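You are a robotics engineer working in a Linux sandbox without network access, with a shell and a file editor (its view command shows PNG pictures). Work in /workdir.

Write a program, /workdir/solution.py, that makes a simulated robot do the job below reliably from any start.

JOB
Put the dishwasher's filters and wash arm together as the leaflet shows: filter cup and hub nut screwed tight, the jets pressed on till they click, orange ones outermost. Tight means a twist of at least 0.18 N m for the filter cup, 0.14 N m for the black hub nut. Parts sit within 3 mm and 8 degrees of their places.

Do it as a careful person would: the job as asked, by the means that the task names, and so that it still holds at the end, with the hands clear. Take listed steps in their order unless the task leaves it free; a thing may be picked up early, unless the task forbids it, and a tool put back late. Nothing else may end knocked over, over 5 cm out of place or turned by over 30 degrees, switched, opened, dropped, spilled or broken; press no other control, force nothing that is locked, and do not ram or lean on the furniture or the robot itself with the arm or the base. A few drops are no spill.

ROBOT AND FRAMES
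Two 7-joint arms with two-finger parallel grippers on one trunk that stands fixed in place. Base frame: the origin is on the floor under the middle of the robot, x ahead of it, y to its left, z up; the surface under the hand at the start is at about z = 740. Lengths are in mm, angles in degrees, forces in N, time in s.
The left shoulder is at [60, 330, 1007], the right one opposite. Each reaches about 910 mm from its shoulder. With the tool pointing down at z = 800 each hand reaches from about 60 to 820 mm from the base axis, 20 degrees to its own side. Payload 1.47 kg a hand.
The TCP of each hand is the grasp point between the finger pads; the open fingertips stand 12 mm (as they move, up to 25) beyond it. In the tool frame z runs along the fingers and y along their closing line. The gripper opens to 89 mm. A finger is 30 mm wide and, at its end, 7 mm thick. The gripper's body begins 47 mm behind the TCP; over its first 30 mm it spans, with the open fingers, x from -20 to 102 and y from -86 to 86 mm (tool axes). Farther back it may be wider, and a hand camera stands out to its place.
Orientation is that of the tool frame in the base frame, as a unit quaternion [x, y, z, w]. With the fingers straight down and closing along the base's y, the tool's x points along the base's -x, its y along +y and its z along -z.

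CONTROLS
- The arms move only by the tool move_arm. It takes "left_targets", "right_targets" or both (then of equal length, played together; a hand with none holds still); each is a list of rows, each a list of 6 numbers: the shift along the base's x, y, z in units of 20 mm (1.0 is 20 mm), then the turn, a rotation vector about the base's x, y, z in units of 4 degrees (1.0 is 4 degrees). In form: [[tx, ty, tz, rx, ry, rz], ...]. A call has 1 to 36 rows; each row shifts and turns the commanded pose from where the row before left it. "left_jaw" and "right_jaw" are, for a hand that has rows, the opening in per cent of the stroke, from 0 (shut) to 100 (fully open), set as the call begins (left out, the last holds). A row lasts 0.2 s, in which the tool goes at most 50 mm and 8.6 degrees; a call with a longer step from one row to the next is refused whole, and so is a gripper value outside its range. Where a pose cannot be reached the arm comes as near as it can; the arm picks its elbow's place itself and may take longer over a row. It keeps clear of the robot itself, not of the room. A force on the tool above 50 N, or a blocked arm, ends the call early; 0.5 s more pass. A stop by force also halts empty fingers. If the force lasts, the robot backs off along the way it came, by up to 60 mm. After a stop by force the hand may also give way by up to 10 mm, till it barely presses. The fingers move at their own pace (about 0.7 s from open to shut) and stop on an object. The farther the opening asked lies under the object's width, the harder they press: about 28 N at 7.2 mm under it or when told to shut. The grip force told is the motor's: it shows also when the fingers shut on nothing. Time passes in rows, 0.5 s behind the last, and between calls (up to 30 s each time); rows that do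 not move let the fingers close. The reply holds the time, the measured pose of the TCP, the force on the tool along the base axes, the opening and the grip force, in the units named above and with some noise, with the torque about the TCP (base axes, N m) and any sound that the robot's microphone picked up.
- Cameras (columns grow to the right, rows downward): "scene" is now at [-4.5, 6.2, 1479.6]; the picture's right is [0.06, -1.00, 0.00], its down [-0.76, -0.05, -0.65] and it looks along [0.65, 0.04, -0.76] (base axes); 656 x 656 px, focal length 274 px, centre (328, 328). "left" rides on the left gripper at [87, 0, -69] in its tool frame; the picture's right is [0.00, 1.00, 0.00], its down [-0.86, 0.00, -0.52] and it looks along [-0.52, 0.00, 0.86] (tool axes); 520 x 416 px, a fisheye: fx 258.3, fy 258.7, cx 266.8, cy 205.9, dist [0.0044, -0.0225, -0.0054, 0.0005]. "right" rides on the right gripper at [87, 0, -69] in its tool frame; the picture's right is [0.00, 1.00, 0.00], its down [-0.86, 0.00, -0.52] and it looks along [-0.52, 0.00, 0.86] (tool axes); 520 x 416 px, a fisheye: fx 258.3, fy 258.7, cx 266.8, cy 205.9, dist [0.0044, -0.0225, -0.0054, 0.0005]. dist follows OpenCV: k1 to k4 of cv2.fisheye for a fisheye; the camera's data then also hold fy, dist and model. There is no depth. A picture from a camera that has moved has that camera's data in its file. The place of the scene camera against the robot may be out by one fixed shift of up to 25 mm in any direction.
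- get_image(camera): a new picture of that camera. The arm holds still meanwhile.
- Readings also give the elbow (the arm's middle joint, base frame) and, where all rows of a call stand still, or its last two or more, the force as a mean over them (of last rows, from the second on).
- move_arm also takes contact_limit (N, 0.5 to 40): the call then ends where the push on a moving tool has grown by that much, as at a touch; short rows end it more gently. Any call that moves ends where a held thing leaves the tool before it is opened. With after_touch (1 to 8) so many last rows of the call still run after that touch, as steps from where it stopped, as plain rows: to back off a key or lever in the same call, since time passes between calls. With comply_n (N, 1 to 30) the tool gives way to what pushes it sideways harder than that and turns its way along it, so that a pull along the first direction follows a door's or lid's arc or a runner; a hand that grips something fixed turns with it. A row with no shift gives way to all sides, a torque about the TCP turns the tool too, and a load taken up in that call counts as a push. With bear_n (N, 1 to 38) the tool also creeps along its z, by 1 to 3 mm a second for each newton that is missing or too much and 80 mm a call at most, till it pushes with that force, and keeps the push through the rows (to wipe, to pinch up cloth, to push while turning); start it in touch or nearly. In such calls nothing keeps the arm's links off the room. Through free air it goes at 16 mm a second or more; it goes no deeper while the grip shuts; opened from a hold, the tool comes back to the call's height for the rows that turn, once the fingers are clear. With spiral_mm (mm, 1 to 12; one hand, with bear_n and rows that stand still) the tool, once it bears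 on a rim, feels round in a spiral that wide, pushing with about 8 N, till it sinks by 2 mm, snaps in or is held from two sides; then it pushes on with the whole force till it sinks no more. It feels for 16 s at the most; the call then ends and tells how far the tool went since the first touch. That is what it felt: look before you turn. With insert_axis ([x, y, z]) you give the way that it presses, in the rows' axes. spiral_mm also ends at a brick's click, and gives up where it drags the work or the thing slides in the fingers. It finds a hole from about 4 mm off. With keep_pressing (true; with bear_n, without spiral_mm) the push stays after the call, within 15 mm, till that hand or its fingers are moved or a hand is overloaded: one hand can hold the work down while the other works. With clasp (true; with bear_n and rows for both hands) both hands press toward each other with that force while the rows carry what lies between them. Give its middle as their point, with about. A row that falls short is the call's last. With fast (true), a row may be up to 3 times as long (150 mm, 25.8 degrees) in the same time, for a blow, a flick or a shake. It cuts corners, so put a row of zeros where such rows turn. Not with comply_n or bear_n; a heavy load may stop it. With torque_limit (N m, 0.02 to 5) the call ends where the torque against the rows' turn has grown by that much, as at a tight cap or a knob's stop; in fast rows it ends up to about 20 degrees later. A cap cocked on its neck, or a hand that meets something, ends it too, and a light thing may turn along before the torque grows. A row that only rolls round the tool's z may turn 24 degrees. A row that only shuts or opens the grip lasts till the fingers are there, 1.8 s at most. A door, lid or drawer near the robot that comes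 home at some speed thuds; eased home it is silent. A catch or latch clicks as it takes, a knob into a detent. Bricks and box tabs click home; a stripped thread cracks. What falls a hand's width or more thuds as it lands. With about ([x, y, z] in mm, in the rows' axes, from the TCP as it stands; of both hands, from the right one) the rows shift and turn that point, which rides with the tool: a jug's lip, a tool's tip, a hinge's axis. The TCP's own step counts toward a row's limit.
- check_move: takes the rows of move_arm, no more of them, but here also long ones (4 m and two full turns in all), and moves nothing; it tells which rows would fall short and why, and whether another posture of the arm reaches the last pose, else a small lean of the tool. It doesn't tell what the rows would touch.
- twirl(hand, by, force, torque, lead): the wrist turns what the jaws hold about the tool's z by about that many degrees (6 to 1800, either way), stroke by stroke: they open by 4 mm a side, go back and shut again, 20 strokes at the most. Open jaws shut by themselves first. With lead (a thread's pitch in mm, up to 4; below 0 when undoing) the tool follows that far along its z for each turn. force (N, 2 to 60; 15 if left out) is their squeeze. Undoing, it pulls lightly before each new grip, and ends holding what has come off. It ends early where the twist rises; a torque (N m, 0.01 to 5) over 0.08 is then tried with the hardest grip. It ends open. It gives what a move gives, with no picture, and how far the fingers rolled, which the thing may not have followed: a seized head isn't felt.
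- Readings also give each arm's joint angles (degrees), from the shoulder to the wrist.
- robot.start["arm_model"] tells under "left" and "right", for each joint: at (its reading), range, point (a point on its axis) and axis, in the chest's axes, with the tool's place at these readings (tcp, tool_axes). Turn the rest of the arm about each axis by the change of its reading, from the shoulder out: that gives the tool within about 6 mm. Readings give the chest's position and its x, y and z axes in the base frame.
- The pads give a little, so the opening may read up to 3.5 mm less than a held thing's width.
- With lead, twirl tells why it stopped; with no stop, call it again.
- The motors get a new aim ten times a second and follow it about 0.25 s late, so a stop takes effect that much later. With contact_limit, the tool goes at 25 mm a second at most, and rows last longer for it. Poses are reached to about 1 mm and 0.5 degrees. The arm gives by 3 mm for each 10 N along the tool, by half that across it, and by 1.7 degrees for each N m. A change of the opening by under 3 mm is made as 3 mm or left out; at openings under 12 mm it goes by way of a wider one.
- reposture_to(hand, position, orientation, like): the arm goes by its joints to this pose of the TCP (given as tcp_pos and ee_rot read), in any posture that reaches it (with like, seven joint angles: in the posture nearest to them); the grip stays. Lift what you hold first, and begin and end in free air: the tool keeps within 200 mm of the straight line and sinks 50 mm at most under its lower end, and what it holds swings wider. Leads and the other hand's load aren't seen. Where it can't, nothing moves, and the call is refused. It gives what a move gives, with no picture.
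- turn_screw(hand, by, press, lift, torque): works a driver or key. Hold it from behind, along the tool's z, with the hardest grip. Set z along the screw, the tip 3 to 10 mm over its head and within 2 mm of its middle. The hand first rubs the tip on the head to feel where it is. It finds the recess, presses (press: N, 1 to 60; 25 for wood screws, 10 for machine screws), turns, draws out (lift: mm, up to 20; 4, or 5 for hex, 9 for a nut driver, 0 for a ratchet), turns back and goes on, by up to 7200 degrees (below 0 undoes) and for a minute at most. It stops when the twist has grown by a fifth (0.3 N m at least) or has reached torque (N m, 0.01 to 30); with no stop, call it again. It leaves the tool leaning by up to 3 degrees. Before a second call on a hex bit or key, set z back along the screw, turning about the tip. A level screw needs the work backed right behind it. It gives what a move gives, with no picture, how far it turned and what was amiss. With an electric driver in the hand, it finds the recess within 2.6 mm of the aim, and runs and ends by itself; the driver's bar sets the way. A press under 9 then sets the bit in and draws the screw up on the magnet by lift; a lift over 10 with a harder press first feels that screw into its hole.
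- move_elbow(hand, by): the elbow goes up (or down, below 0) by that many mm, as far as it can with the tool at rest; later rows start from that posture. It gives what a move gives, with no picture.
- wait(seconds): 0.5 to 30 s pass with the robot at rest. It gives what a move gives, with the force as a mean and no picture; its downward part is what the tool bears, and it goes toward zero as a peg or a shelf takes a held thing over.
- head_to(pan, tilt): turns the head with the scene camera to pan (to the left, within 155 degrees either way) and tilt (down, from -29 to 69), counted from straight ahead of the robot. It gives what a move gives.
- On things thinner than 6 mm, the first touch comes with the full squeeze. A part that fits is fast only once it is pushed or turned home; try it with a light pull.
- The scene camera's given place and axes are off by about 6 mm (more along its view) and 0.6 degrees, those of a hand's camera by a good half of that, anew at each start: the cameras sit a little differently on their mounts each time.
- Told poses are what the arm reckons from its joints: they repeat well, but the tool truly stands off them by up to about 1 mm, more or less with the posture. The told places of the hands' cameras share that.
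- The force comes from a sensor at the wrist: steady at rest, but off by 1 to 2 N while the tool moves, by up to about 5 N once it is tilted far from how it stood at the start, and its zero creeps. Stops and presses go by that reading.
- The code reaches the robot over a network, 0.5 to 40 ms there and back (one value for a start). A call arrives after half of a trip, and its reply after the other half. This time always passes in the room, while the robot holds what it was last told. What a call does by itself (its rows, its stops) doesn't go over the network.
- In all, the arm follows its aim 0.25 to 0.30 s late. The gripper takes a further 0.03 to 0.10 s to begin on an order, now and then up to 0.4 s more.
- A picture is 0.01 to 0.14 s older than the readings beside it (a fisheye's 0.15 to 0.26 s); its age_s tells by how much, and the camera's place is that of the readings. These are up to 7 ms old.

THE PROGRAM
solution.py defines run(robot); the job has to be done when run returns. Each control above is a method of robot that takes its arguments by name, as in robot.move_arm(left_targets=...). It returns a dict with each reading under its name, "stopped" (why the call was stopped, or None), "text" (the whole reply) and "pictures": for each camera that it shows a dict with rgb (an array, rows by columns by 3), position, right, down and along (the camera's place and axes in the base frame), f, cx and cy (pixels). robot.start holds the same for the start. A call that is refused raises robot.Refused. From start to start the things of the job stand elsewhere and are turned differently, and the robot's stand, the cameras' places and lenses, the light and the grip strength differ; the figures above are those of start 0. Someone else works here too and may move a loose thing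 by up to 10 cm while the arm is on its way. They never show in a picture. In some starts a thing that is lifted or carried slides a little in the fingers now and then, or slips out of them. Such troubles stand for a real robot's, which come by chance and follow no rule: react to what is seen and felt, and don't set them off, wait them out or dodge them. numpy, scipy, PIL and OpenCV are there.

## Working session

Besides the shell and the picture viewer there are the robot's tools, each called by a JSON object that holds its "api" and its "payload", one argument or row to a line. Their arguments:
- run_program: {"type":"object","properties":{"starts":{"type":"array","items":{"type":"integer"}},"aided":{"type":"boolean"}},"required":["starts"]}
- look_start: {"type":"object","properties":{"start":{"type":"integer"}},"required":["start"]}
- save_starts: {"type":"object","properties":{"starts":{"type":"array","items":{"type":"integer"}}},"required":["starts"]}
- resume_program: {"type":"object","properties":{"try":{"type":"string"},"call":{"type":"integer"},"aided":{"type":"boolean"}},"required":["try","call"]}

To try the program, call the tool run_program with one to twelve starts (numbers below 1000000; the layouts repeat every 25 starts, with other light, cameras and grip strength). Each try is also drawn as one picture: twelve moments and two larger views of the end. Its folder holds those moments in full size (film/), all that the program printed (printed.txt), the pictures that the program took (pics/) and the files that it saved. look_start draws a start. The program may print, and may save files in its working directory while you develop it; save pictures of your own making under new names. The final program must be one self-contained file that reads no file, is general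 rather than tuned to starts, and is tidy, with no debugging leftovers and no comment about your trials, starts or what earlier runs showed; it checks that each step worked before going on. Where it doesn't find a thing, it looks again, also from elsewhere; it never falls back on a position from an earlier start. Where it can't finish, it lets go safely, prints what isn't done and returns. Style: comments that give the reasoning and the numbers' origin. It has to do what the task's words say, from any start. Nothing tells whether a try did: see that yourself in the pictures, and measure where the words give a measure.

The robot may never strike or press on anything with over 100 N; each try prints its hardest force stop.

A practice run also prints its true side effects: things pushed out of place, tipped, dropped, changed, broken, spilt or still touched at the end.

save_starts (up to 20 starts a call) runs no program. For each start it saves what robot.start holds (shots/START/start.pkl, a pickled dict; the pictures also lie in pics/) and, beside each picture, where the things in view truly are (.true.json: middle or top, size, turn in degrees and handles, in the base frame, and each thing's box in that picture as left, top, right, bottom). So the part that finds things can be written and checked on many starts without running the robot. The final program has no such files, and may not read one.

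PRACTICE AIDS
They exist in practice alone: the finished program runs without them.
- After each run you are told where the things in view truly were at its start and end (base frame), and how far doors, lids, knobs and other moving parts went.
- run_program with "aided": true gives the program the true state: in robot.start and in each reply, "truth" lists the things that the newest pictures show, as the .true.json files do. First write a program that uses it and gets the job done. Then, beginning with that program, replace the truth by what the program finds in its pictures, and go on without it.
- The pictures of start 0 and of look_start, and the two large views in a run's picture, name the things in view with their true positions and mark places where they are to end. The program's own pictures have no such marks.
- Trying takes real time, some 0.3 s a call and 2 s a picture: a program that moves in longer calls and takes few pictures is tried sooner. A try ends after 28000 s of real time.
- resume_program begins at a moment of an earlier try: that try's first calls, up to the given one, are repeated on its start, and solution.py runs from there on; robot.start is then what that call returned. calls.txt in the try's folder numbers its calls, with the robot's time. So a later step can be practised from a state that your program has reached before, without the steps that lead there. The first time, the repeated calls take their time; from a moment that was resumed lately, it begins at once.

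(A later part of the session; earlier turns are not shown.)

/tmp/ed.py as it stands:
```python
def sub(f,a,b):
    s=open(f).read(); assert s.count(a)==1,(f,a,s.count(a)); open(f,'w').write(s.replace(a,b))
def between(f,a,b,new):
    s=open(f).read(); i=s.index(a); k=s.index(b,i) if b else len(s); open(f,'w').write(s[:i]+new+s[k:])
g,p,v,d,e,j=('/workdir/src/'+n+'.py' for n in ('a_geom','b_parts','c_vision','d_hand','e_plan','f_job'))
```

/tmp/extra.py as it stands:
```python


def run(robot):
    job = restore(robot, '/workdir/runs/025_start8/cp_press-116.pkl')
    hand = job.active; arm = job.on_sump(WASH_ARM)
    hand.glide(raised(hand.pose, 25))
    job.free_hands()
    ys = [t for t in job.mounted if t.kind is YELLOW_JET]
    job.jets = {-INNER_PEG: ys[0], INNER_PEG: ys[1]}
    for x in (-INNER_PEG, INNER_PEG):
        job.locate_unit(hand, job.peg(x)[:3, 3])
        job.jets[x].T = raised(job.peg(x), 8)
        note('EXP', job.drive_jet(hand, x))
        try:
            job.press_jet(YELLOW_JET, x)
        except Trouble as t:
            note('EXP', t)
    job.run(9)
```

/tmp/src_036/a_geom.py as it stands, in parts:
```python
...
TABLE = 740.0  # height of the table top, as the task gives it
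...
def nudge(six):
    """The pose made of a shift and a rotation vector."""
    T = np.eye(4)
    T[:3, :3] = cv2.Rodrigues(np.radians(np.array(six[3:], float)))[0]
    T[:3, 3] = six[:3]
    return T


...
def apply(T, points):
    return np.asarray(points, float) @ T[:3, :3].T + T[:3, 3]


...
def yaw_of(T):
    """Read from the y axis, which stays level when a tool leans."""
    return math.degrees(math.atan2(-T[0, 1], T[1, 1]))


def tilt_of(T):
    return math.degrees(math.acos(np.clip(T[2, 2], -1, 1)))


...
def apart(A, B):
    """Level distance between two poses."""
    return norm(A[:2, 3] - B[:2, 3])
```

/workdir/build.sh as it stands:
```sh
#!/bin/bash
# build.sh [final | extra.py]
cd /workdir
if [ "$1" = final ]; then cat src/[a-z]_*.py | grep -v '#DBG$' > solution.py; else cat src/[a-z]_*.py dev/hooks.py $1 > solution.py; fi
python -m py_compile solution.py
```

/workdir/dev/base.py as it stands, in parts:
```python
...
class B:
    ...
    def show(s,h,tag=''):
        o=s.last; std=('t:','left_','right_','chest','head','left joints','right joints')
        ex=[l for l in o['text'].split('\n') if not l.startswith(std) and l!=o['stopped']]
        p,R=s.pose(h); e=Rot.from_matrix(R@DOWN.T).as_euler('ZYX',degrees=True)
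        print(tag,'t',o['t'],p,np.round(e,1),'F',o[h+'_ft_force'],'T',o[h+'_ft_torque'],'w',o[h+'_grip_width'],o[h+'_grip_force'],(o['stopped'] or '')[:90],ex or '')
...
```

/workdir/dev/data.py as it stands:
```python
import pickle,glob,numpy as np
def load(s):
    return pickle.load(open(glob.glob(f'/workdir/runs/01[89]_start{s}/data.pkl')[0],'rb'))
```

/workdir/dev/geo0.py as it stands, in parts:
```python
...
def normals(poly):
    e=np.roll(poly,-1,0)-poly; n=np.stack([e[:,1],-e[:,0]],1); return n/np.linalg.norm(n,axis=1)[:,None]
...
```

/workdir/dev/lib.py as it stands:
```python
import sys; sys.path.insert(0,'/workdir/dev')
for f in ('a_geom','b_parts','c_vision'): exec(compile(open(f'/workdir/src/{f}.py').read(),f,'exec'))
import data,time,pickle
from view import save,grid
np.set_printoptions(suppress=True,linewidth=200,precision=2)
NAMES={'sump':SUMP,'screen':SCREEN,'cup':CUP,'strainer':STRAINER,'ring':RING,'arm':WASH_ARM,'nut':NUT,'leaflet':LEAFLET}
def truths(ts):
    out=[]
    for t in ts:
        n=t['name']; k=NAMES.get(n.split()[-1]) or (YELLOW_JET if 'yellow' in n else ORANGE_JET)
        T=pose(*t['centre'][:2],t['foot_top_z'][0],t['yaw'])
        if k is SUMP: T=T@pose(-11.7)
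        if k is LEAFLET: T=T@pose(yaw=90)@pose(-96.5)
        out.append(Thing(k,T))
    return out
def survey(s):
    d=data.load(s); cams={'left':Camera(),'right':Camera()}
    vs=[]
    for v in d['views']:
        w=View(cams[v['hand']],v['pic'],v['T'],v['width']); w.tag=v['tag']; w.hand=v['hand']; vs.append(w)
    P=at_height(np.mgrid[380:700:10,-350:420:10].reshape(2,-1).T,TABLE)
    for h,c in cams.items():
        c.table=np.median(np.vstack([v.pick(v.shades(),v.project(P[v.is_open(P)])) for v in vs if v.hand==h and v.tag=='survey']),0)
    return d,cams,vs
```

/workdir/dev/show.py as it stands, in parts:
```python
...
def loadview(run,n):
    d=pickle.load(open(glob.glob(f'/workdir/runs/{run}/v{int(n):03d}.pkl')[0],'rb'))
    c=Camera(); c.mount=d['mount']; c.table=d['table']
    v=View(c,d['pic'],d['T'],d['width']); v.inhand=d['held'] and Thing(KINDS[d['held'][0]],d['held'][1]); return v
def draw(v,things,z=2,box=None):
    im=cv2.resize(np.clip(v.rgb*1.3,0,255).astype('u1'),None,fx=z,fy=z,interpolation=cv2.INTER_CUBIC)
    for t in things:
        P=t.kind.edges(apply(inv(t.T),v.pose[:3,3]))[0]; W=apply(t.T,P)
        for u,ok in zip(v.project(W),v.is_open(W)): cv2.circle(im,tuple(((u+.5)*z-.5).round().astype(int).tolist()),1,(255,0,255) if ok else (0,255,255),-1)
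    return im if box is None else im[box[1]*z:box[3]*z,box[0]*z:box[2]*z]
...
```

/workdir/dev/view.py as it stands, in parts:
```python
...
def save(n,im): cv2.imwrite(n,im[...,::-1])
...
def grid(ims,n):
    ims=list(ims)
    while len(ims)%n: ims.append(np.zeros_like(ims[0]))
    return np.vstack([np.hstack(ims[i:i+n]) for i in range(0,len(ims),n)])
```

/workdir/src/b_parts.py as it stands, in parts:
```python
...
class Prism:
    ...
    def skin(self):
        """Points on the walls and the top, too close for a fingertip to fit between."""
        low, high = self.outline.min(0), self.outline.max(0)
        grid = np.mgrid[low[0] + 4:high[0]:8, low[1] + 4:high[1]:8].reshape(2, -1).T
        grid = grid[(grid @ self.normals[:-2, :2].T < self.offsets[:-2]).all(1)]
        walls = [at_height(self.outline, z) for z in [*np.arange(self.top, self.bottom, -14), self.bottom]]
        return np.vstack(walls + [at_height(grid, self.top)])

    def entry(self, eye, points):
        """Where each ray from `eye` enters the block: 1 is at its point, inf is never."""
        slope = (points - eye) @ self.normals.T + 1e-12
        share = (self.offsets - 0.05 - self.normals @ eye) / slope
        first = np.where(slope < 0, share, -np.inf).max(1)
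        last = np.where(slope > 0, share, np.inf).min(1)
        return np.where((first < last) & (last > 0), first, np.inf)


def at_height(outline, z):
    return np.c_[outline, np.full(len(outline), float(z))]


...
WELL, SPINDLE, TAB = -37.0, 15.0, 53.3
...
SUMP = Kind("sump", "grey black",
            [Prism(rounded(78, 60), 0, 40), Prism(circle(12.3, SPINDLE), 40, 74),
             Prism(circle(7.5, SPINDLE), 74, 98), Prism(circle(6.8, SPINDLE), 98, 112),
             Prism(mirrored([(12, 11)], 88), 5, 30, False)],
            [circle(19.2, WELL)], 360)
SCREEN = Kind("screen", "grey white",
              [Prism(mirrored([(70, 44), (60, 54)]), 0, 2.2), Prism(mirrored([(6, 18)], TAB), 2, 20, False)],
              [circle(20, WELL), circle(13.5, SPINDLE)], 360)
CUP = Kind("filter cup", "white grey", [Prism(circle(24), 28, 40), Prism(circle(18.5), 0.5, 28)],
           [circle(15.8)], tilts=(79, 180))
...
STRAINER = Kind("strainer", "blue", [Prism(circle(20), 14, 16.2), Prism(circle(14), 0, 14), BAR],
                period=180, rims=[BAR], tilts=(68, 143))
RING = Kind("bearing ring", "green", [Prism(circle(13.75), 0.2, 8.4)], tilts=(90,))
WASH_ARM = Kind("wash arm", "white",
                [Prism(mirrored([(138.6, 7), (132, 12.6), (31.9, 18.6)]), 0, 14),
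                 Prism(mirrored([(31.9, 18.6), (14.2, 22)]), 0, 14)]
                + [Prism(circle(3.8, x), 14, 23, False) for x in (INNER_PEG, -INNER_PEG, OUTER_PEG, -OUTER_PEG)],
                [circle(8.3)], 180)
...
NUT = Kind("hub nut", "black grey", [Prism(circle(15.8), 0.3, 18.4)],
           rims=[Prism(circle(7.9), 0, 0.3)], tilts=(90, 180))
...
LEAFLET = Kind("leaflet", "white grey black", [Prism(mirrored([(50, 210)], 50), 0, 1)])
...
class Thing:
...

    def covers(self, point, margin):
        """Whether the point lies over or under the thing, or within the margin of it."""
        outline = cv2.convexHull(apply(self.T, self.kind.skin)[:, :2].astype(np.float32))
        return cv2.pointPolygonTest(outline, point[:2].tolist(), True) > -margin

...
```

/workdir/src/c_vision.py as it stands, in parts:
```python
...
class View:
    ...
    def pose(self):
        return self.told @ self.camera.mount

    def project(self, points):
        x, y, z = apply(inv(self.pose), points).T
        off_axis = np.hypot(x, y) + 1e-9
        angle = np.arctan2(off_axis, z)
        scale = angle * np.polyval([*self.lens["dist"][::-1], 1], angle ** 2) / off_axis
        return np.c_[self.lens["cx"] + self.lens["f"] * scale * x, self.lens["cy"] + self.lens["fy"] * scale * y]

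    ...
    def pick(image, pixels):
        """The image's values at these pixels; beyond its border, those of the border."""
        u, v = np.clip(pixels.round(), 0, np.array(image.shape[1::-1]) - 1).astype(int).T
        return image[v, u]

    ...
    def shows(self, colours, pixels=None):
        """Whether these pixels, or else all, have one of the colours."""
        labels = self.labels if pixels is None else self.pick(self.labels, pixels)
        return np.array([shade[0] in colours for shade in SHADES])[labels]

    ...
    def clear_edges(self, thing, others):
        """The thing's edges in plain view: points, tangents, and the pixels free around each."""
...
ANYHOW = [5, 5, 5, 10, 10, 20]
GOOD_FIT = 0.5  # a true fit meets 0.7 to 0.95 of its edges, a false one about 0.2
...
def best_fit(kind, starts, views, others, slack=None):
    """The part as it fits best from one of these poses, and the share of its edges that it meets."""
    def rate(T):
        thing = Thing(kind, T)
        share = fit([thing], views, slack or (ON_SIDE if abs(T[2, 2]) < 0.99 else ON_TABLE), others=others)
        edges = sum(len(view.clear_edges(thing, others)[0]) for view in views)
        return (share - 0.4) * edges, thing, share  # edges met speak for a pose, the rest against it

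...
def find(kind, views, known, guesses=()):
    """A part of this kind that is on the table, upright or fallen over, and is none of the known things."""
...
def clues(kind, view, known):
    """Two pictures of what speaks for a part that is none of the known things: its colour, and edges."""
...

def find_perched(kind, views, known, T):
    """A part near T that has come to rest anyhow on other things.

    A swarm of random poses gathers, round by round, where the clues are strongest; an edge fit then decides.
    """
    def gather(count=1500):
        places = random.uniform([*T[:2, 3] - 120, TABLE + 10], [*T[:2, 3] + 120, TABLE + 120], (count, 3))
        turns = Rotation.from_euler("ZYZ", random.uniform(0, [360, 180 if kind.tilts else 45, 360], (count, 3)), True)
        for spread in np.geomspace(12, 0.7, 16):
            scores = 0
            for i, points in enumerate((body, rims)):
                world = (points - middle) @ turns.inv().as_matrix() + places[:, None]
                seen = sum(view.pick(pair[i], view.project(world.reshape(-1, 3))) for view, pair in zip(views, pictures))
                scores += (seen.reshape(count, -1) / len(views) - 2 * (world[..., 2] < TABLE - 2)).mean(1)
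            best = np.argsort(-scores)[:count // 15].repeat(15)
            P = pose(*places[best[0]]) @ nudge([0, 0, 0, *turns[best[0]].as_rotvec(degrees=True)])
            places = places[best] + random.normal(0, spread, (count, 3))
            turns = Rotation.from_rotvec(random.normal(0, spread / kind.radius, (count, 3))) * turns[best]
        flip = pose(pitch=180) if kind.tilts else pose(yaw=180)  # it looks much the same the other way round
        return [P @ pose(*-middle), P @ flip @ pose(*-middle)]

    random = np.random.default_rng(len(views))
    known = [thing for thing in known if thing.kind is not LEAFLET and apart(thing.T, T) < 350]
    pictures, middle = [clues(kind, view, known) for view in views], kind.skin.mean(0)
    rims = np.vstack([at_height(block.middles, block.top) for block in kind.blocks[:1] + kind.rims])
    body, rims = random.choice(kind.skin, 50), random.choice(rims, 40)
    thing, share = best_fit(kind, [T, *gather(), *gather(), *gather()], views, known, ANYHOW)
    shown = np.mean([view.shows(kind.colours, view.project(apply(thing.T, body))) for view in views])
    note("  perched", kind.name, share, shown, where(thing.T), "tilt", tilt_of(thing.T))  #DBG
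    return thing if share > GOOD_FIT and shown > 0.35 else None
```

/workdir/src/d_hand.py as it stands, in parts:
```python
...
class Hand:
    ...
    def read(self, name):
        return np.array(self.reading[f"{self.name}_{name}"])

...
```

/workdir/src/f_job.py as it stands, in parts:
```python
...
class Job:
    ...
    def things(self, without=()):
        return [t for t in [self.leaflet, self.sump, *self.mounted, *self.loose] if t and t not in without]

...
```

```bash
cd /workdir; ./build.sh final && grep -c DBG solution.py; grep -n "note(\|trace(\|keep(\|checkpoint(" solution.py; wc -l solution.py; cp -r src bak/src_037
```

```text
0
1614 solution.py
```

{"api": "run_program", "payload": {
  "starts": [41,42,44]
}}

```text
start 41: the program ran to its end; ended at 1528 s after 1183 calls; force stops 0; side effects: none; picture: runs/038_start41/film.png
truly, at the start (base frame, mm): dishwasher sump middle [604.0, 93.0, 796.0], turned -168.0 degrees; steel filter screen middle [510.0, 355.0, 750.0], turned -27.0 degrees; blue strainer middle [674.0, 570.0, 754.0], turned -129.0 degrees; green bearing ring middle [675.0, 315.0, 744.0], turned -135.0 degrees; white wash arm middle [786.0, -220.0, 751.0], turned -94.0 degrees; filter cup middle [676.0, 457.0, 760.0], turned -101.0 degrees; black hub nut middle [405.0, -105.0, 749.0], turned -48.0 degrees; yellow jet middle [656.0, -226.0, 747.0], turned -120.0 degrees; yellow jet middle [591.0, -96.0, 747.0], turned -104.0 degrees; orange jet middle [726.0, 246.0, 747.0], turned -90.0 degrees; orange jet middle [712.0, -124.0, 747.0], turned -160.0 degrees
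truly, at the end (base frame, mm): dishwasher sump middle [616.0, 90.0, 796.0], turned -108.0 degrees; steel filter screen middle [620.0, 102.0, 790.0], turned -108.0 degrees; blue strainer middle [631.0, 136.0, 794.0], turned 72.0 degrees; white wash arm middle [615.0, 86.0, 834.0], turned 73.0 degrees; filter cup middle [631.0, 136.0, 774.0], turned 21.0 degrees; black hub nut middle [615.0, 87.0, 848.0], turned 12.0 degrees; yellow jet middle [633.0, 146.0, 844.0], turned -128.0 degrees; yellow jet middle [597.0, 27.0, 845.0], turned -126.0 degrees; orange jet middle [581.0, -25.0, 844.0], turned -40.0 degrees; orange jet middle [649.0, 197.0, 844.0], turned -148.0 degrees
The unit is put together.

start 42: the program ran to its end; ended at 1488 s after 1116 calls; force stops 0; side effects: none; picture: runs/038_start42/film.png
truly, at the start (base frame, mm): dishwasher sump middle [672.0, -28.0, 796.0], turned -92.0 degrees; steel filter screen middle [503.0, 151.0, 750.0], turned 147.0 degrees; blue strainer middle [430.0, 387.0, 754.0], turned 1.0 degrees; green bearing ring middle [479.0, -36.0, 744.0], turned -80.0 degrees; white wash arm middle [716.0, -303.0, 751.0], turned 85.0 degrees; filter cup middle [712.0, 159.0, 760.0], turned -80.0 degrees; black hub nut middle [582.0, -432.0, 749.0], turned -131.0 degrees; yellow jet middle [773.0, 55.0, 747.0], turned 1.0 degrees; yellow jet middle [470.0, -154.0, 747.0], turned -35.0 degrees; orange jet middle [524.0, -86.0, 747.0], turned -58.0 degrees; orange jet middle [638.0, -210.0, 747.0], turned -102.0 degrees
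truly, at the end (base frame, mm): dishwasher sump middle [630.0, -45.0, 796.0], turned -63.0 degrees; steel filter screen middle [625.0, -35.0, 790.0], turned -62.0 degrees; blue strainer middle [607.0, -3.0, 794.0], turned -63.0 degrees; white wash arm middle [631.0, -49.0, 834.0], turned -62.0 degrees; filter cup middle [607.0, -2.0, 774.0], turned 111.0 degrees; black hub nut middle [631.0, -49.0, 848.0], turned 53.0 degrees; yellow jet middle [602.0, 6.0, 845.0], turned 177.0 degrees; yellow jet middle [660.0, -103.0, 845.0], turned 29.0 degrees; orange jet middle [686.0, -151.0, 845.0], turned -149.0 degrees; orange jet middle [577.0, 54.0, 844.0], turned 142.0 degrees
Trying again: the strainer is no longer in the fingers.
The unit is put together.

start 44: the program ran to its end; ended at 1564 s after 1196 calls; force stops 0; side effects: none; picture: runs/038_start44/film.png
truly, at the start (base frame, mm): dishwasher sump middle [672.0, 175.0, 796.0], turned 6.0 degrees; steel filter screen middle [425.0, 65.0, 750.0], turned 88.0 degrees; blue strainer middle [602.0, 362.0, 754.0], turned -9.0 degrees; green bearing ring middle [537.0, 325.0, 744.0], turned -172.0 degrees; white wash arm middle [728.0, -144.0, 751.0], turned -109.0 degrees; filter cup middle [422.0, 211.0, 760.0], turned 112.0 degrees; black hub nut middle [492.0, -200.0, 749.0], turned -113.0 degrees; yellow jet middle [486.0, -128.0, 747.0], turned 78.0 degrees; yellow jet middle [574.0, -266.0, 747.0], turned 11.0 degrees; orange jet middle [614.0, -21.0, 747.0], turned -158.0 degrees; orange jet middle [595.0, -142.0, 747.0], turned 34.0 degrees
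truly, at the end (base frame, mm): dishwasher sump middle [665.0, 180.0, 796.0], turned 66.0 degrees; steel filter screen middle [660.0, 169.0, 790.0], turned 66.0 degrees; blue strainer middle [645.0, 136.0, 794.0], turned -114.0 degrees; white wash arm middle [667.0, 183.0, 834.0], turned -114.0 degrees; filter cup middle [645.0, 135.0, 774.0], turned 84.0 degrees; black hub nut middle [666.0, 183.0, 848.0], turned -73.0 degrees; yellow jet middle [692.0, 240.0, 844.0], turned -60.0 degrees; yellow jet middle [642.0, 126.0, 844.0], turned -128.0 degrees; orange jet middle [714.0, 289.0, 844.0], turned 28.0 degrees; orange jet middle [620.0, 77.0, 844.0], turned -107.0 degrees
The unit is put together.
```

```bash
cd /workdir; ls runs | tail -4; cat runs/038_start4*/printed.txt; cmp <(cat src/[a-z]_*.py | grep -v '#DBG$') solution.py && echo "solution.py = clean build"
```

```text
037_start8
038_start41
038_start42
038_start44
The unit is put together.
Trying again: the strainer is no longer in the fingers.
The unit is put together.
The unit is put together.
solution.py = clean build
```

View /workdir/runs/038_start42/film.png

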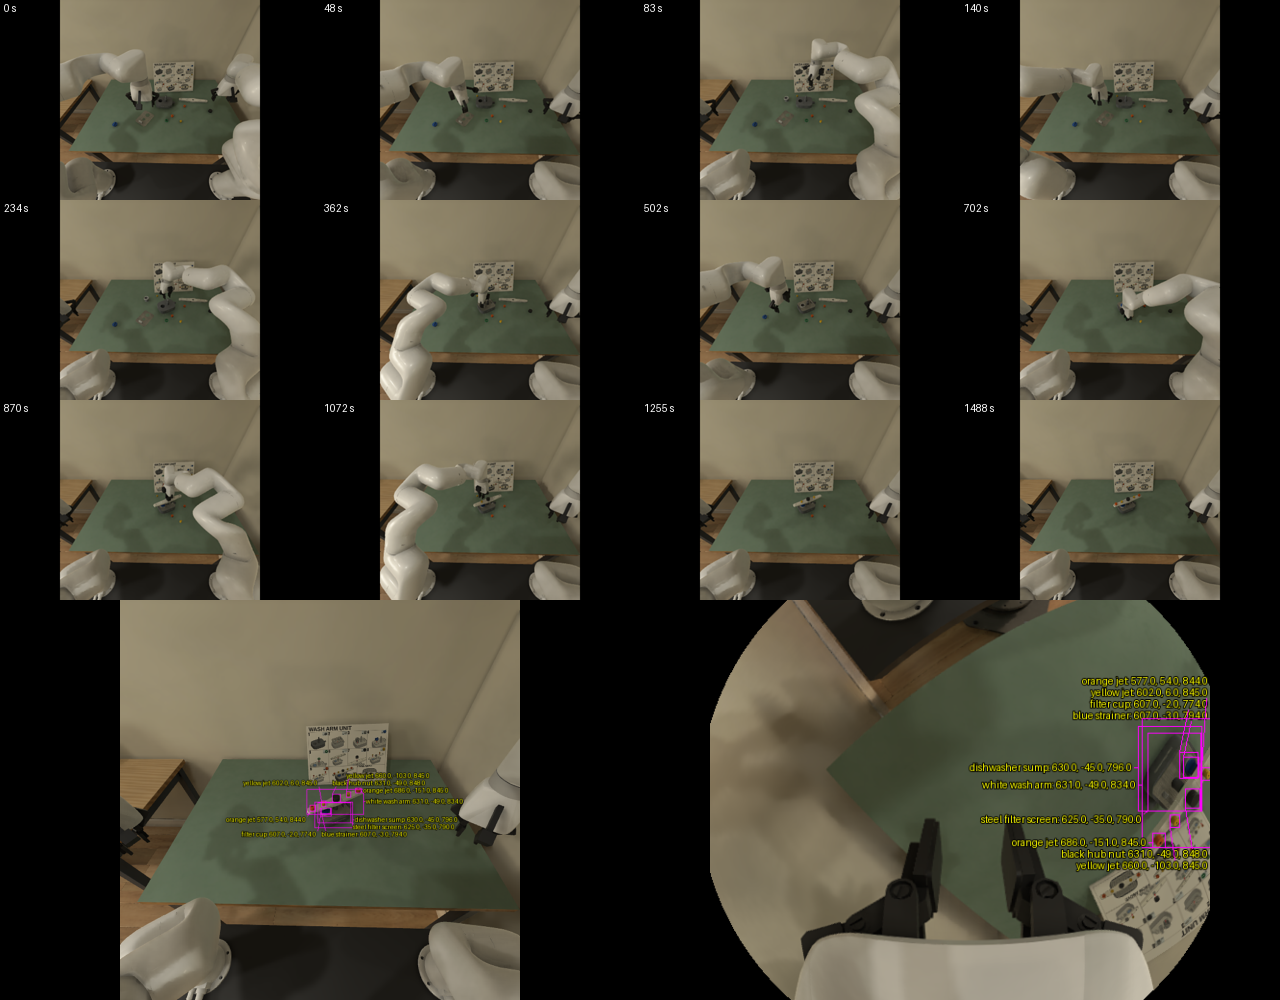

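```bash
cd /workdir; cat dev/show.py dev/lg.sh; grep -n "perched\|stock\|TROUBLE\|DROP" runs/037_start1/log.txt | cut -c1-200 | sed -n 1,30p
```

```text
# show.py run n [n...] : pictures with held part's model edges
exec(open('/workdir/dev/lib.py').read())
import glob
KINDS={k.name:k for k in list(NAMES.values())+[YELLOW_JET,ORANGE_JET]}
def loadview(run,n):
    d=pickle.load(open(glob.glob(f'/workdir/runs/{run}/v{int(n):03d}.pkl')[0],'rb'))
    c=Camera(); c.mount=d['mount']; c.table=d['table']
    v=View(c,d['pic'],d['T'],d['width']); v.inhand=d['held'] and Thing(KINDS[d['held'][0]],d['held'][1]); return v
def draw(v,things,z=2,box=None):
    im=cv2.resize(np.clip(v.rgb*1.3,0,255).astype('u1'),None,fx=z,fy=z,interpolation=cv2.INTER_CUBIC)
    for t in things:
        P=t.kind.edges(apply(inv(t.T),v.pose[:3,3]))[0]; W=apply(t.T,P)
        for u,ok in zip(v.project(W),v.is_open(W)): cv2.circle(im,tuple(((u+.5)*z-.5).round().astype(int).tolist()),1,(255,0,255) if ok else (0,255,255),-1)
    return im if box is None else im[box[1]*z:box[3]*z,box[0]*z:box[2]*z]
if __name__=='__main__':
    vs=[loadview(sys.argv[1],n) for n in sys.argv[2:]]
    save('/tmp/a.png',grid([draw(v,[v.inhand] if v.inhand else [],2 if len(vs)<5 else 1) for v in vs],2 if len(vs)<5 else 4))
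#!/bin/bash
# lg.sh RUNFOLDER from-pattern lines
grep -v "carried\|  sump\|CHECKPOINT\|stroke\|  arm\|measure screen 3\|tighten\|seated\|  base" /workdir/runs/$1/log.txt | sed -n "/$2/,\$p" | sed 's/stock.*missing/stock missing/; s/ change .*//' | head -$3 | cut -c1-140
4: 159.4 stock [('leaflet', '(843.0,145.0,740.0;-4.0)', 0), ('sump', '(645.1,74.4,739.6;16.3)', 0), ('screen', '(567.2,389.5,740.3;138.5)', 0), ('wash arm', '(704.5,-189.6,740.0;85.1)', 0), ('filter c
19: 258.0 DROP screen off 39.35 (604.5,120.6,869.9;45.5)
20: 261.5 TROUBLE the screen is no longer in the fingers
21: 361.5 stock [('leaflet', '(843.0,145.0,740.0;-4.0)', 0), ('sump', '(621.0,84.2,739.6;45.5)', 0), ('screen', '(567.2,237.3,740.7;38.3)', 0), ('wash arm', '(704.5,-189.4,739.9;85.2)', 0), ('filter c
40: 481.2 DROP filter cup off 43.69 (602.3,101.0,865.4;45.5)
41: 484.7 TROUBLE the filter cup is no longer in the fingers
42: 584.0 stock [('leaflet', '(843.0,145.0,740.0;-4.0)', 0), ('sump', '(620.6,84.1,740.1;46.9)', 0), ('screen', '(620.6,84.1,780.1;46.9)', 0), ('wash arm', '(704.5,-189.3,740.0;85.2)', 0), ('filter cu
83: 861.5 DROP strainer off 16.95 (603.6,72.1,846.8;46.3)
84: 864.6 TROUBLE the strainer is no longer in the fingers
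85: 989.0   perched strainer 0.39 0.86 (589.2,72.2,817.2;169.1) tilt 130.58
86:1118.3   perched strainer 0.39 0.87 (589.6,71.7,817.7;170.8) tilt 132.87
87:1118.3 stock [('leaflet', '(843.0,145.0,740.0;-4.0)', 0), ('sump', '(620.6,84.0,740.1;46.8)', 0), ('screen', '(620.6,84.0,780.1;46.8)', 0), ('filter cup', '(595.2,57.0,754.1;46.8)', 0), ('wash arm'
88:1118.3 TROUBLE no strainer is to be seen
89:1245.6   perched strainer 0.40 0.86 (589.7,70.8,818.2;179.0) tilt 135.50
90:1373.1   perched strainer 0.43 0.85 (589.7,69.7,818.3;-179.0) tilt 135.21
91:1373.1 stock [('leaflet', '(843.0,145.0,740.0;-4.0)', 0), ('sump', '(620.5,83.9,740.2;46.8)', 0), ('screen', '(620.5,83.9,780.2;46.8)', 0), ('filter cup', '(595.1,57.0,754.2;46.8)', 0), ('wash arm'
92:1373.1 TROUBLE no strainer is to be seen
93:1508.6   perched strainer 0.42 0.87 (589.9,70.5,818.3;175.4) tilt 135.29
94:1635.5   perched strainer 0.43 0.87 (590.1,69.9,817.6;-179.1) tilt 136.30
95:1635.5 stock [('leaflet', '(843.0,145.0,740.0;-4.0)', 0), ('sump', '(620.5,84.1,740.1;46.8)', 0), ('screen', '(620.5,84.1,780.1;46.8)', 0), ('filter cup', '(595.1,57.1,754.1;46.8)', 0), ('wash arm'
96:1635.5 TROUBLE no strainer is to be seen
97:1768.1   perched strainer 0.42 0.88 (589.9,69.5,817.4;-177.4) tilt 135.80
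98:1897.5   perched strainer 0.40 0.86 (590.7,68.7,817.6;-168.7) tilt 139.32
99:1897.5 stock [('leaflet', '(843.0,145.0,740.0;-4.0)', 0), ('sump', '(620.4,84.0,740.3;46.8)', 0), ('screen', '(620.4,84.0,780.3;46.8)', 0), ('filter cup', '(595.0,57.1,754.3;46.8)', 0), ('wash arm'
100:1897.5 TROUBLE no strainer is to be seen
101:2028.3   perched strainer 0.40 0.86 (589.3,70.4,817.2;176.3) tilt 131.86
102:2155.4   perched strainer 0.41 0.87 (590.0,69.5,817.4;-174.0) tilt 136.36
103:2155.4 stock [('leaflet', '(843.0,145.0,740.0;-4.0)', 0), ('sump', '(620.5,84.1,740.1;46.8)', 0), ('screen', '(620.5,84.1,780.1;46.8)', 0), ('filter cup', '(595.2,57.2,754.1;46.8)', 0), ('wash arm
104:2155.4 TROUBLE no strainer is to be seen
105:2285.9   perched strainer 0.44 0.86 (590.0,68.8,817.9;-168.0) tilt 135.63
```

```bash
cd /workdir; grep -n "perched\|stock\|TROUBLE\|DROP\|locate\|shift" runs/037_start8/log.txt | cut -c1-170 | sed -n 1,40p; grep -n "pic \|perched" runs/037_start1/trace.txt | grep -B7 -m2 "perched strainer" | cut -c1-120;  grep -n "pic \|perched\|locate\|stock" runs/037_start8/trace.txt | grep -B7 -m2 "perched filter" | cut -c1-120
```

```text
4: 163.6 stock [('leaflet', '(768.0,46.0,740.0;0.0)', 0), ('sump', '(479.0,-14.4,739.7;143.3)', 0), ('screen', '(489.0,233.8,740.0;-105.9)', 0), ('wash arm', '(634.0,-202
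9: 197.0   locate screen (489.3,233.5,740.0;-106.0) tilt 0.00 moved 0.42
13: 218.9 DROP screen off 0.00 (478.8,-13.1,869.7;143.3)
14: 222.3 TROUBLE the screen is no longer in the fingers
15: 352.2   perched screen 1.00 0.91 (479.7,-14.7,780.3;144.9) tilt 0.54
16: 352.2 stock [('leaflet', '(768.0,46.0,740.0;0.0)', 0), ('sump', '(479.2,-13.7,739.8;143.8)', 0), ('wash arm', '(633.7,-202.1,740.2;92.0)', 0), ('filter cup', '(575.5,
24: 394.0   locate filter cup (575.8,366.1,739.9;6.7) tilt 0.00 moved 0.44
28: 417.5 DROP filter cup off 38.85 (515.0,3.1,835.0;144.1)
29: 420.8 TROUBLE the filter cup is no longer in the fingers
30: 545.2   perched filter cup 0.49 0.79 (431.8,19.3,794.0;-34.2) tilt 92.43
31: 563.1 TROUBLE the left hand has no clear way to [597. 591. 915.]
32: 563.1 TROUBLE no filter cup is to be seen
33: 684.0   perched filter cup 0.52 0.80 (429.9,20.9,782.2;-16.6) tilt 94.73
34: 684.0 stock [('leaflet', '(768.0,46.0,740.0;0.0)', 0), ('sump', '(479.1,-13.1,739.2;143.9)', 0), ('screen', '(479.6,-14.1,779.7;145.0)', 1), ('wash arm', '(633.8,-202
35: 707.8   perched filter cup 0.46 0.95 (473.7,-11.1,801.6;143.1) tilt 109.93
36: 707.8 TROUBLE the filter cup is not where it was
37: 835.0   perched filter cup 0.55 0.76 (431.1,19.1,788.7;-30.1) tilt 90.69
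38: 835.0 stock [('leaflet', '(768.0,46.0,740.0;0.0)', 0), ('sump', '(479.0,-13.1,739.3;143.9)', 0), ('screen', '(479.4,-14.1,779.8;145.0)', 1), ('wash arm', '(633.6,-202
39: 857.7   locate filter cup (479.3,-5.8,758.4;151.2) tilt 80.33 moved 54.28
40: 868.4   locate filter cup (471.4,-4.5,758.3;144.9) tilt 87.97 moved 7.96
41: 868.4 TROUBLE the filter cup cannot be taken where it is
42: 884.3   locate filter cup (421.1,9.6,758.4;36.3) tilt 73.78 moved 52.29
43: 897.1   perched filter cup 0.52 0.93 (474.7,-11.1,784.4;146.4) tilt 94.62
44: 897.1   locate filter cup (474.7,-11.1,784.4;146.4) tilt 94.62 moved 57.45
45: 897.1 TROUBLE the filter cup cannot be taken where it is
46: 909.8   locate filter cup (460.7,-31.0,758.2;127.0) tilt 84.52 moved 24.29
47: 909.8 TROUBLE the filter cup cannot be taken where it is
48: 922.0   perched filter cup 0.55 0.79 (471.7,-8.3,773.9;151.3) tilt 79.84
49: 922.0   locate filter cup (471.7,-8.3,773.9;151.3) tilt 79.84 moved 25.18
50: 935.4   perched filter cup 0.56 0.74 (432.6,19.3,789.0;142.8) tilt 88.69
51: 935.4   locate filter cup (432.6,19.3,789.0;142.8) tilt 88.69 moved 47.91
52: 935.4 shift filter cup right 88.69 (432.6,19.3,789.0;142.8) to (300.0,85.1,794.9;142.8) leans 10.00 62.00
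53: 944.5 TROUBLE the fingers met something on their way to the filter cup
814:         pic 173
818:         pic 174
821:         pic 175
824:         pic 176
827:         pic 177
830:         pic 178
833:         pic 179
834: 989.0   perched strainer 0.39 0.86 (589.2,72.2,817.2;169.1) tilt 130.58
--
909:         pic 203
913:         pic 204
916:         pic 205
919:         pic 206
922:         pic 207
925:         pic 208
928:         pic 209
929:1118.3   perched strainer 0.39 0.87 (589.6,71.7,817.7;170.8) tilt 132.87
415:         pic 111
418:         pic 112
421:         pic 113
424:         pic 114
427:         pic 115
430:         pic 116
433:         pic 117
434: 545.2   perched filter cup 0.49 0.79 (431.8,19.3,794.0;-34.2) tilt 92.43
--
518:         pic 143
521:         pic 144
524:         pic 145
527:         pic 146
530:         pic 147
533:         pic 148
536:         pic 149
537: 684.0   perched filter cup 0.52 0.80 (429.9,20.9,782.2;-16.6) tilt 94.73
```

```bash
cd /workdir; cat dev/lib.py; cat > /tmp/c1.py <<'E'
__name__='x'; exec(open('/workdir/dev/show.py').read())
ims=[]
for run,ns,P in (('037_start1',range(174,180),(600,69,808)),('037_start8',range(112,118),(523,12,802))):
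    for n in ns:
        v=loadview(run,n); u=v.project(np.array([P]))[0].astype(int); u=np.clip(u,[70,70],[450,346])
        ims.append(draw(v,[],2,(u[0]-70,u[1]-70,u[0]+70,u[1]+70)))
save('/tmp/a.png',grid(ims,6)[:, :])
E
python /tmp/c1.py
```

```text
import sys; sys.path.insert(0,'/workdir/dev')
for f in ('a_geom','b_parts','c_vision'): exec(compile(open(f'/workdir/src/{f}.py').read(),f,'exec'))
import data,time,pickle
from view import save,grid
np.set_printoptions(suppress=True,linewidth=200,precision=2)
NAMES={'sump':SUMP,'screen':SCREEN,'cup':CUP,'strainer':STRAINER,'ring':RING,'arm':WASH_ARM,'nut':NUT,'leaflet':LEAFLET}
def truths(ts):
    out=[]
    for t in ts:
        n=t['name']; k=NAMES.get(n.split()[-1]) or (YELLOW_JET if 'yellow' in n else ORANGE_JET)
        T=pose(*t['centre'][:2],t['foot_top_z'][0],t['yaw'])
        if k is SUMP: T=T@pose(-11.7)
        if k is LEAFLET: T=T@pose(yaw=90)@pose(-96.5)
        out.append(Thing(k,T))
    return out
def survey(s):
    d=data.load(s); cams={'left':Camera(),'right':Camera()}
    vs=[]
    for v in d['views']:
        w=View(cams[v['hand']],v['pic'],v['T'],v['width']); w.tag=v['tag']; w.hand=v['hand']; vs.append(w)
    P=at_height(np.mgrid[380:700:10,-350:420:10].reshape(2,-1).T,TABLE)
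    for h,c in cams.items():
        c.table=np.median(np.vstack([v.pick(v.shades(),v.project(P[v.is_open(P)])) for v in vs if v.hand==h and v.tag=='survey']),0)
    return d,cams,vs
```

View /tmp/a.png

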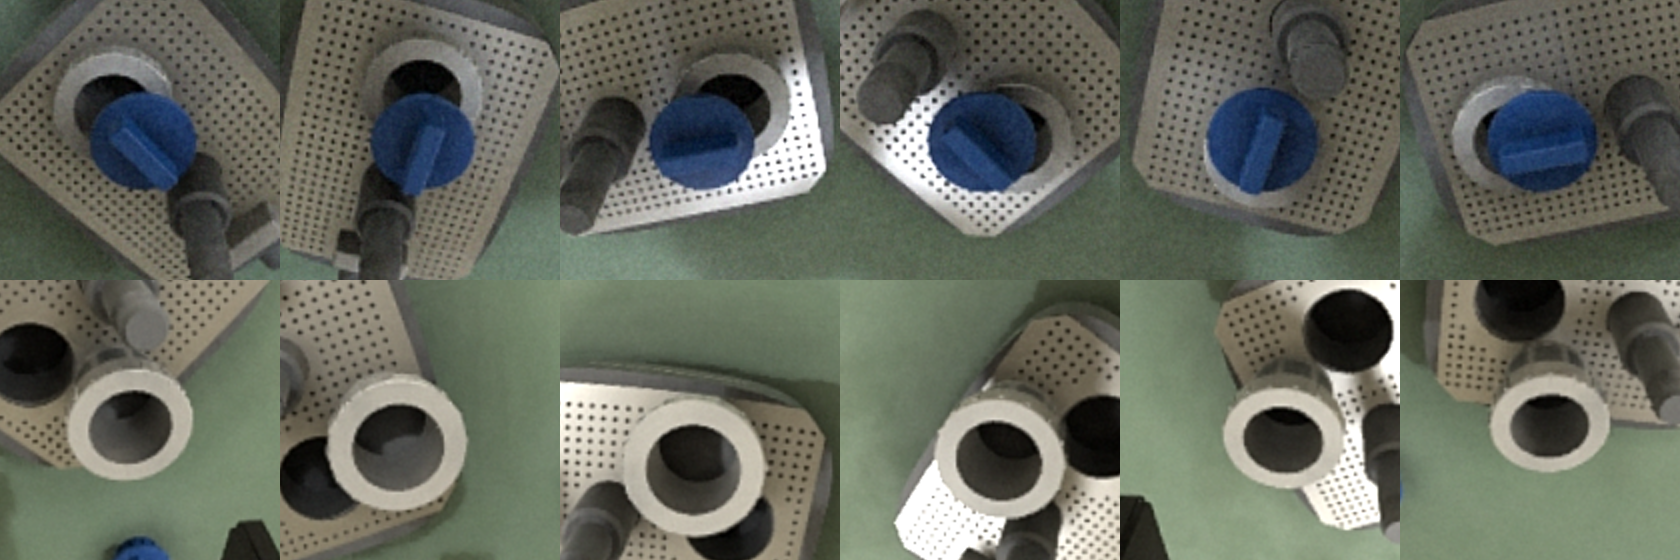

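```bash
cd /workdir; cat > /tmp/e1.py <<'E'
exec(open('/tmp/ed.py').read())
sub(p,'''    def entry(self, eye, points):
        """Where each ray from `eye` enters the block''','''    def depth(self, points):
        """How far inside the block each point lies; below 0 is outside."""
        return (self.offsets - points @ self.normals.T).min(1)

    def entry(self, eye, points):
        """Where each ray from `eye` enters the block''')
sub(p,'''    def covers(self, point, margin):''','''    def buries(self, points):
        """Which of the points lie well inside its main block."""
        local = apply(inv(self.T), points)
        depths = [self.kind.blocks[0].depth(local)] + [-hole.depth(local) for hole in self.kind.holes]
        return np.min(depths, 0) > 2

    def covers(self, point, margin):''')
sub(v,'''        edges = sum(len(view.clear_edges(thing, others)[0]) for view in views)
''','''        if any(other.buries(apply(thing.T, kind.skin)).mean() > 0.15 for other in others):
            return -math.inf, thing, 0
        edges = sum(len(view.clear_edges(thing, others)[0]) for view in views)
''')
between(v,'def find_perched(',None,'''def find_perched(kind, views, known, T):
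    """A part near T that has come to rest anyhow on other things.

    A swarm of random poses gathers, round by round, where the clues are strongest; an edge fit then decides.
    """
    def gather(tilt, count=1500):
        places = random.uniform([*T[:2, 3] - 120, TABLE + 10], [*T[:2, 3] + 120, TABLE + 120], (count, 3))
        turns = Rotation.from_euler("ZYZ", random.uniform(0, [360, tilt, 360], (count, 3)), degrees=True)
        for spread in np.geomspace(12, 0.7, 16):
            scores = 0
            for i, points in enumerate((body, rims)):
                world = ((points - middle) @ turns.inv().as_matrix() + places[:, None]).reshape(-1, 3)
                seen = np.mean([view.pick(pair[i], view.project(world)) for view, pair in zip(views, pictures)], 0)
                scores += (seen - 2 * (world[:, 2] < TABLE - 2)).reshape(count, -1).mean(1)
            best = np.argsort(-scores)[:count // 15].repeat(15)
            P = pose(*places[best[0]]) @ nudge([0, 0, 0, *turns[best[0]].as_rotvec(degrees=True)])
            places = places[best] + random.normal(0, spread, (count, 3))
            twists = random.normal(0, spread / kind.radius, (count, 3)) * [tilt > 0, tilt > 0, 1]
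            turns = Rotation.from_rotvec(twists) * turns[best]
        flip = pose(pitch=180) if kind.tilts else pose(yaw=180)  # it looks much the same the other way round
        return [P @ pose(*-middle), P @ flip @ pose(*-middle)]

    random = np.random.default_rng(len(views))
    known = [thing for thing in known if thing.kind is not LEAFLET and apart(thing.T, T) < 350]
    pictures, middle = [clues(kind, view, known) for view in views], kind.skin.mean(0)
    rims = np.vstack([at_height(block.middles, block.top) for block in kind.blocks[:1] + kind.rims])
    body, rims = random.choice(kind.skin, 50), random.choice(rims, 40)
    # From a low carry most parts land upright; the long, flat ones never tilt far.
    starts = [P for tilt in (0, 0, 45, *[180 if kind.tilts else 45] * 3) for P in gather(tilt)]
    thing, share = best_fit(kind, [T] + starts, views, known, ANYHOW)
    shown = np.mean([view.shows(kind.colours, view.project(apply(thing.T, body))) for view in views])
    note("  perched", kind.name, share, shown, where(thing.T), "tilt", tilt_of(thing.T))  #DBG
    return thing if share > GOOD_FIT and shown > 0.35 else None
''')
E
python /tmp/e1.py
cat > /tmp/c2.py <<'E'
__name__='x'; exec(open('/workdir/dev/show.py').read())
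def note(*a): print(*[round(x,2) if isinstance(x,float) else x for x in a])
def where(T): return f'({T[0,3]:.1f},{T[1,3]:.1f},{T[2,3]:.1f};{yaw_of(T):.1f})'
def unit(x,y,yaw,n):
    S=pose(x,y,740,yaw); parts=[(SUMP,0,0),(SCREEN,0,40),(CUP,WELL,14),(STRAINER,WELL,40),(RING,SPINDLE,74),(WASH_ARM,SPINDLE,82.7),(NUT,SPINDLE,98.5)]
    return [Thing(k,S@pose(a,0,z)) for k,a,z in parts[:n]]
cases=[('037_start1',range(174,180),STRAINER,unit(620.6,84,46.8,3),WELL),('037_start1',range(204,210),STRAINER,unit(620.6,84,46.8,3),WELL),
('037_start8',range(112,118),CUP,unit(479.2,-13.5,144,2),WELL),('037_start8',range(144,150),CUP,unit(479.2,-13.5,144,2),WELL)]
if len(sys.argv)==1:
  for run,ns,kind,known,x in cases:
    vs=[loadview(run,n) for n in ns]; t=time.time()
    f=find(kind,vs,known); print('find',f and where(f.T))
    find_perched(kind,vs,known,known[0].T@pose(x,0,40)); print(round(time.time()-t,1),'s')
E
python /tmp/c2.py
```

```text
find None
  perched strainer 0.92 0.86 (600.3,69.1,793.7;-135.3) tilt 1.39
6.1 s
find None
  perched strainer 0.86 0.83 (600.3,69.2,793.6;-135.3) tilt 1.28
6.2 s
find None
  perched filter cup 0.36 0.71 (643.8,-186.9,778.9;175.3) tilt 123.88
7.2 s
find None
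  perched filter cup 0.3 0.77 (631.9,-158.1,760.1;-100.6) tilt 100.23
7.0 s
```

```bash
cd /workdir; cat > /tmp/c3.py <<'E'
import sys; sys.argv.append('x'); exec(open('/tmp/c2.py').read())
def loose(run,cp,kind):
    d=pickle.load(open(f'/workdir/runs/{run}/cp_{cp}.pkl','rb')); return [Thing(KINDS[n],T) for n,T in d['loose'] if n!=kind.name]
for run,ns,kind,known,x in cases[2:]:
    vs=[loadview(run,n) for n in ns]; t=time.time(); known=known+loose(run,3,kind)
    find_perched(kind,vs,known,known[0].T@pose(x,0,40)); print(round(time.time()-t,1),'s')
    th,s=best_fit(kind,[pose(523,12,782)],vs,known,ANYHOW); print('truth fit',s,where(th.T))
ims=[]
for v in vs[:3]:
    c,e=clues(kind,v,known); ims+=[np.dstack([(c*127+128).astype('u1')]*3),np.dstack([(e*255).astype('u1')]*3)]
save('/tmp/a.png',grid(ims[0::2]+ims[1::2],3))
E
python /tmp/c3.py
```

```text
  perched filter cup 0.87 0.73 (515.3,2.2,782.0;38.0) tilt 0.19
5.9 s
truth fit 0.16120906801007556 (523.1,15.9,778.3;30.6)
  perched filter cup 0.85 0.73 (515.3,2.2,782.0;24.8) tilt 0.34
5.5 s
truth fit 0.18387909319899245 (523.1,18.1,778.5;30.1)
```

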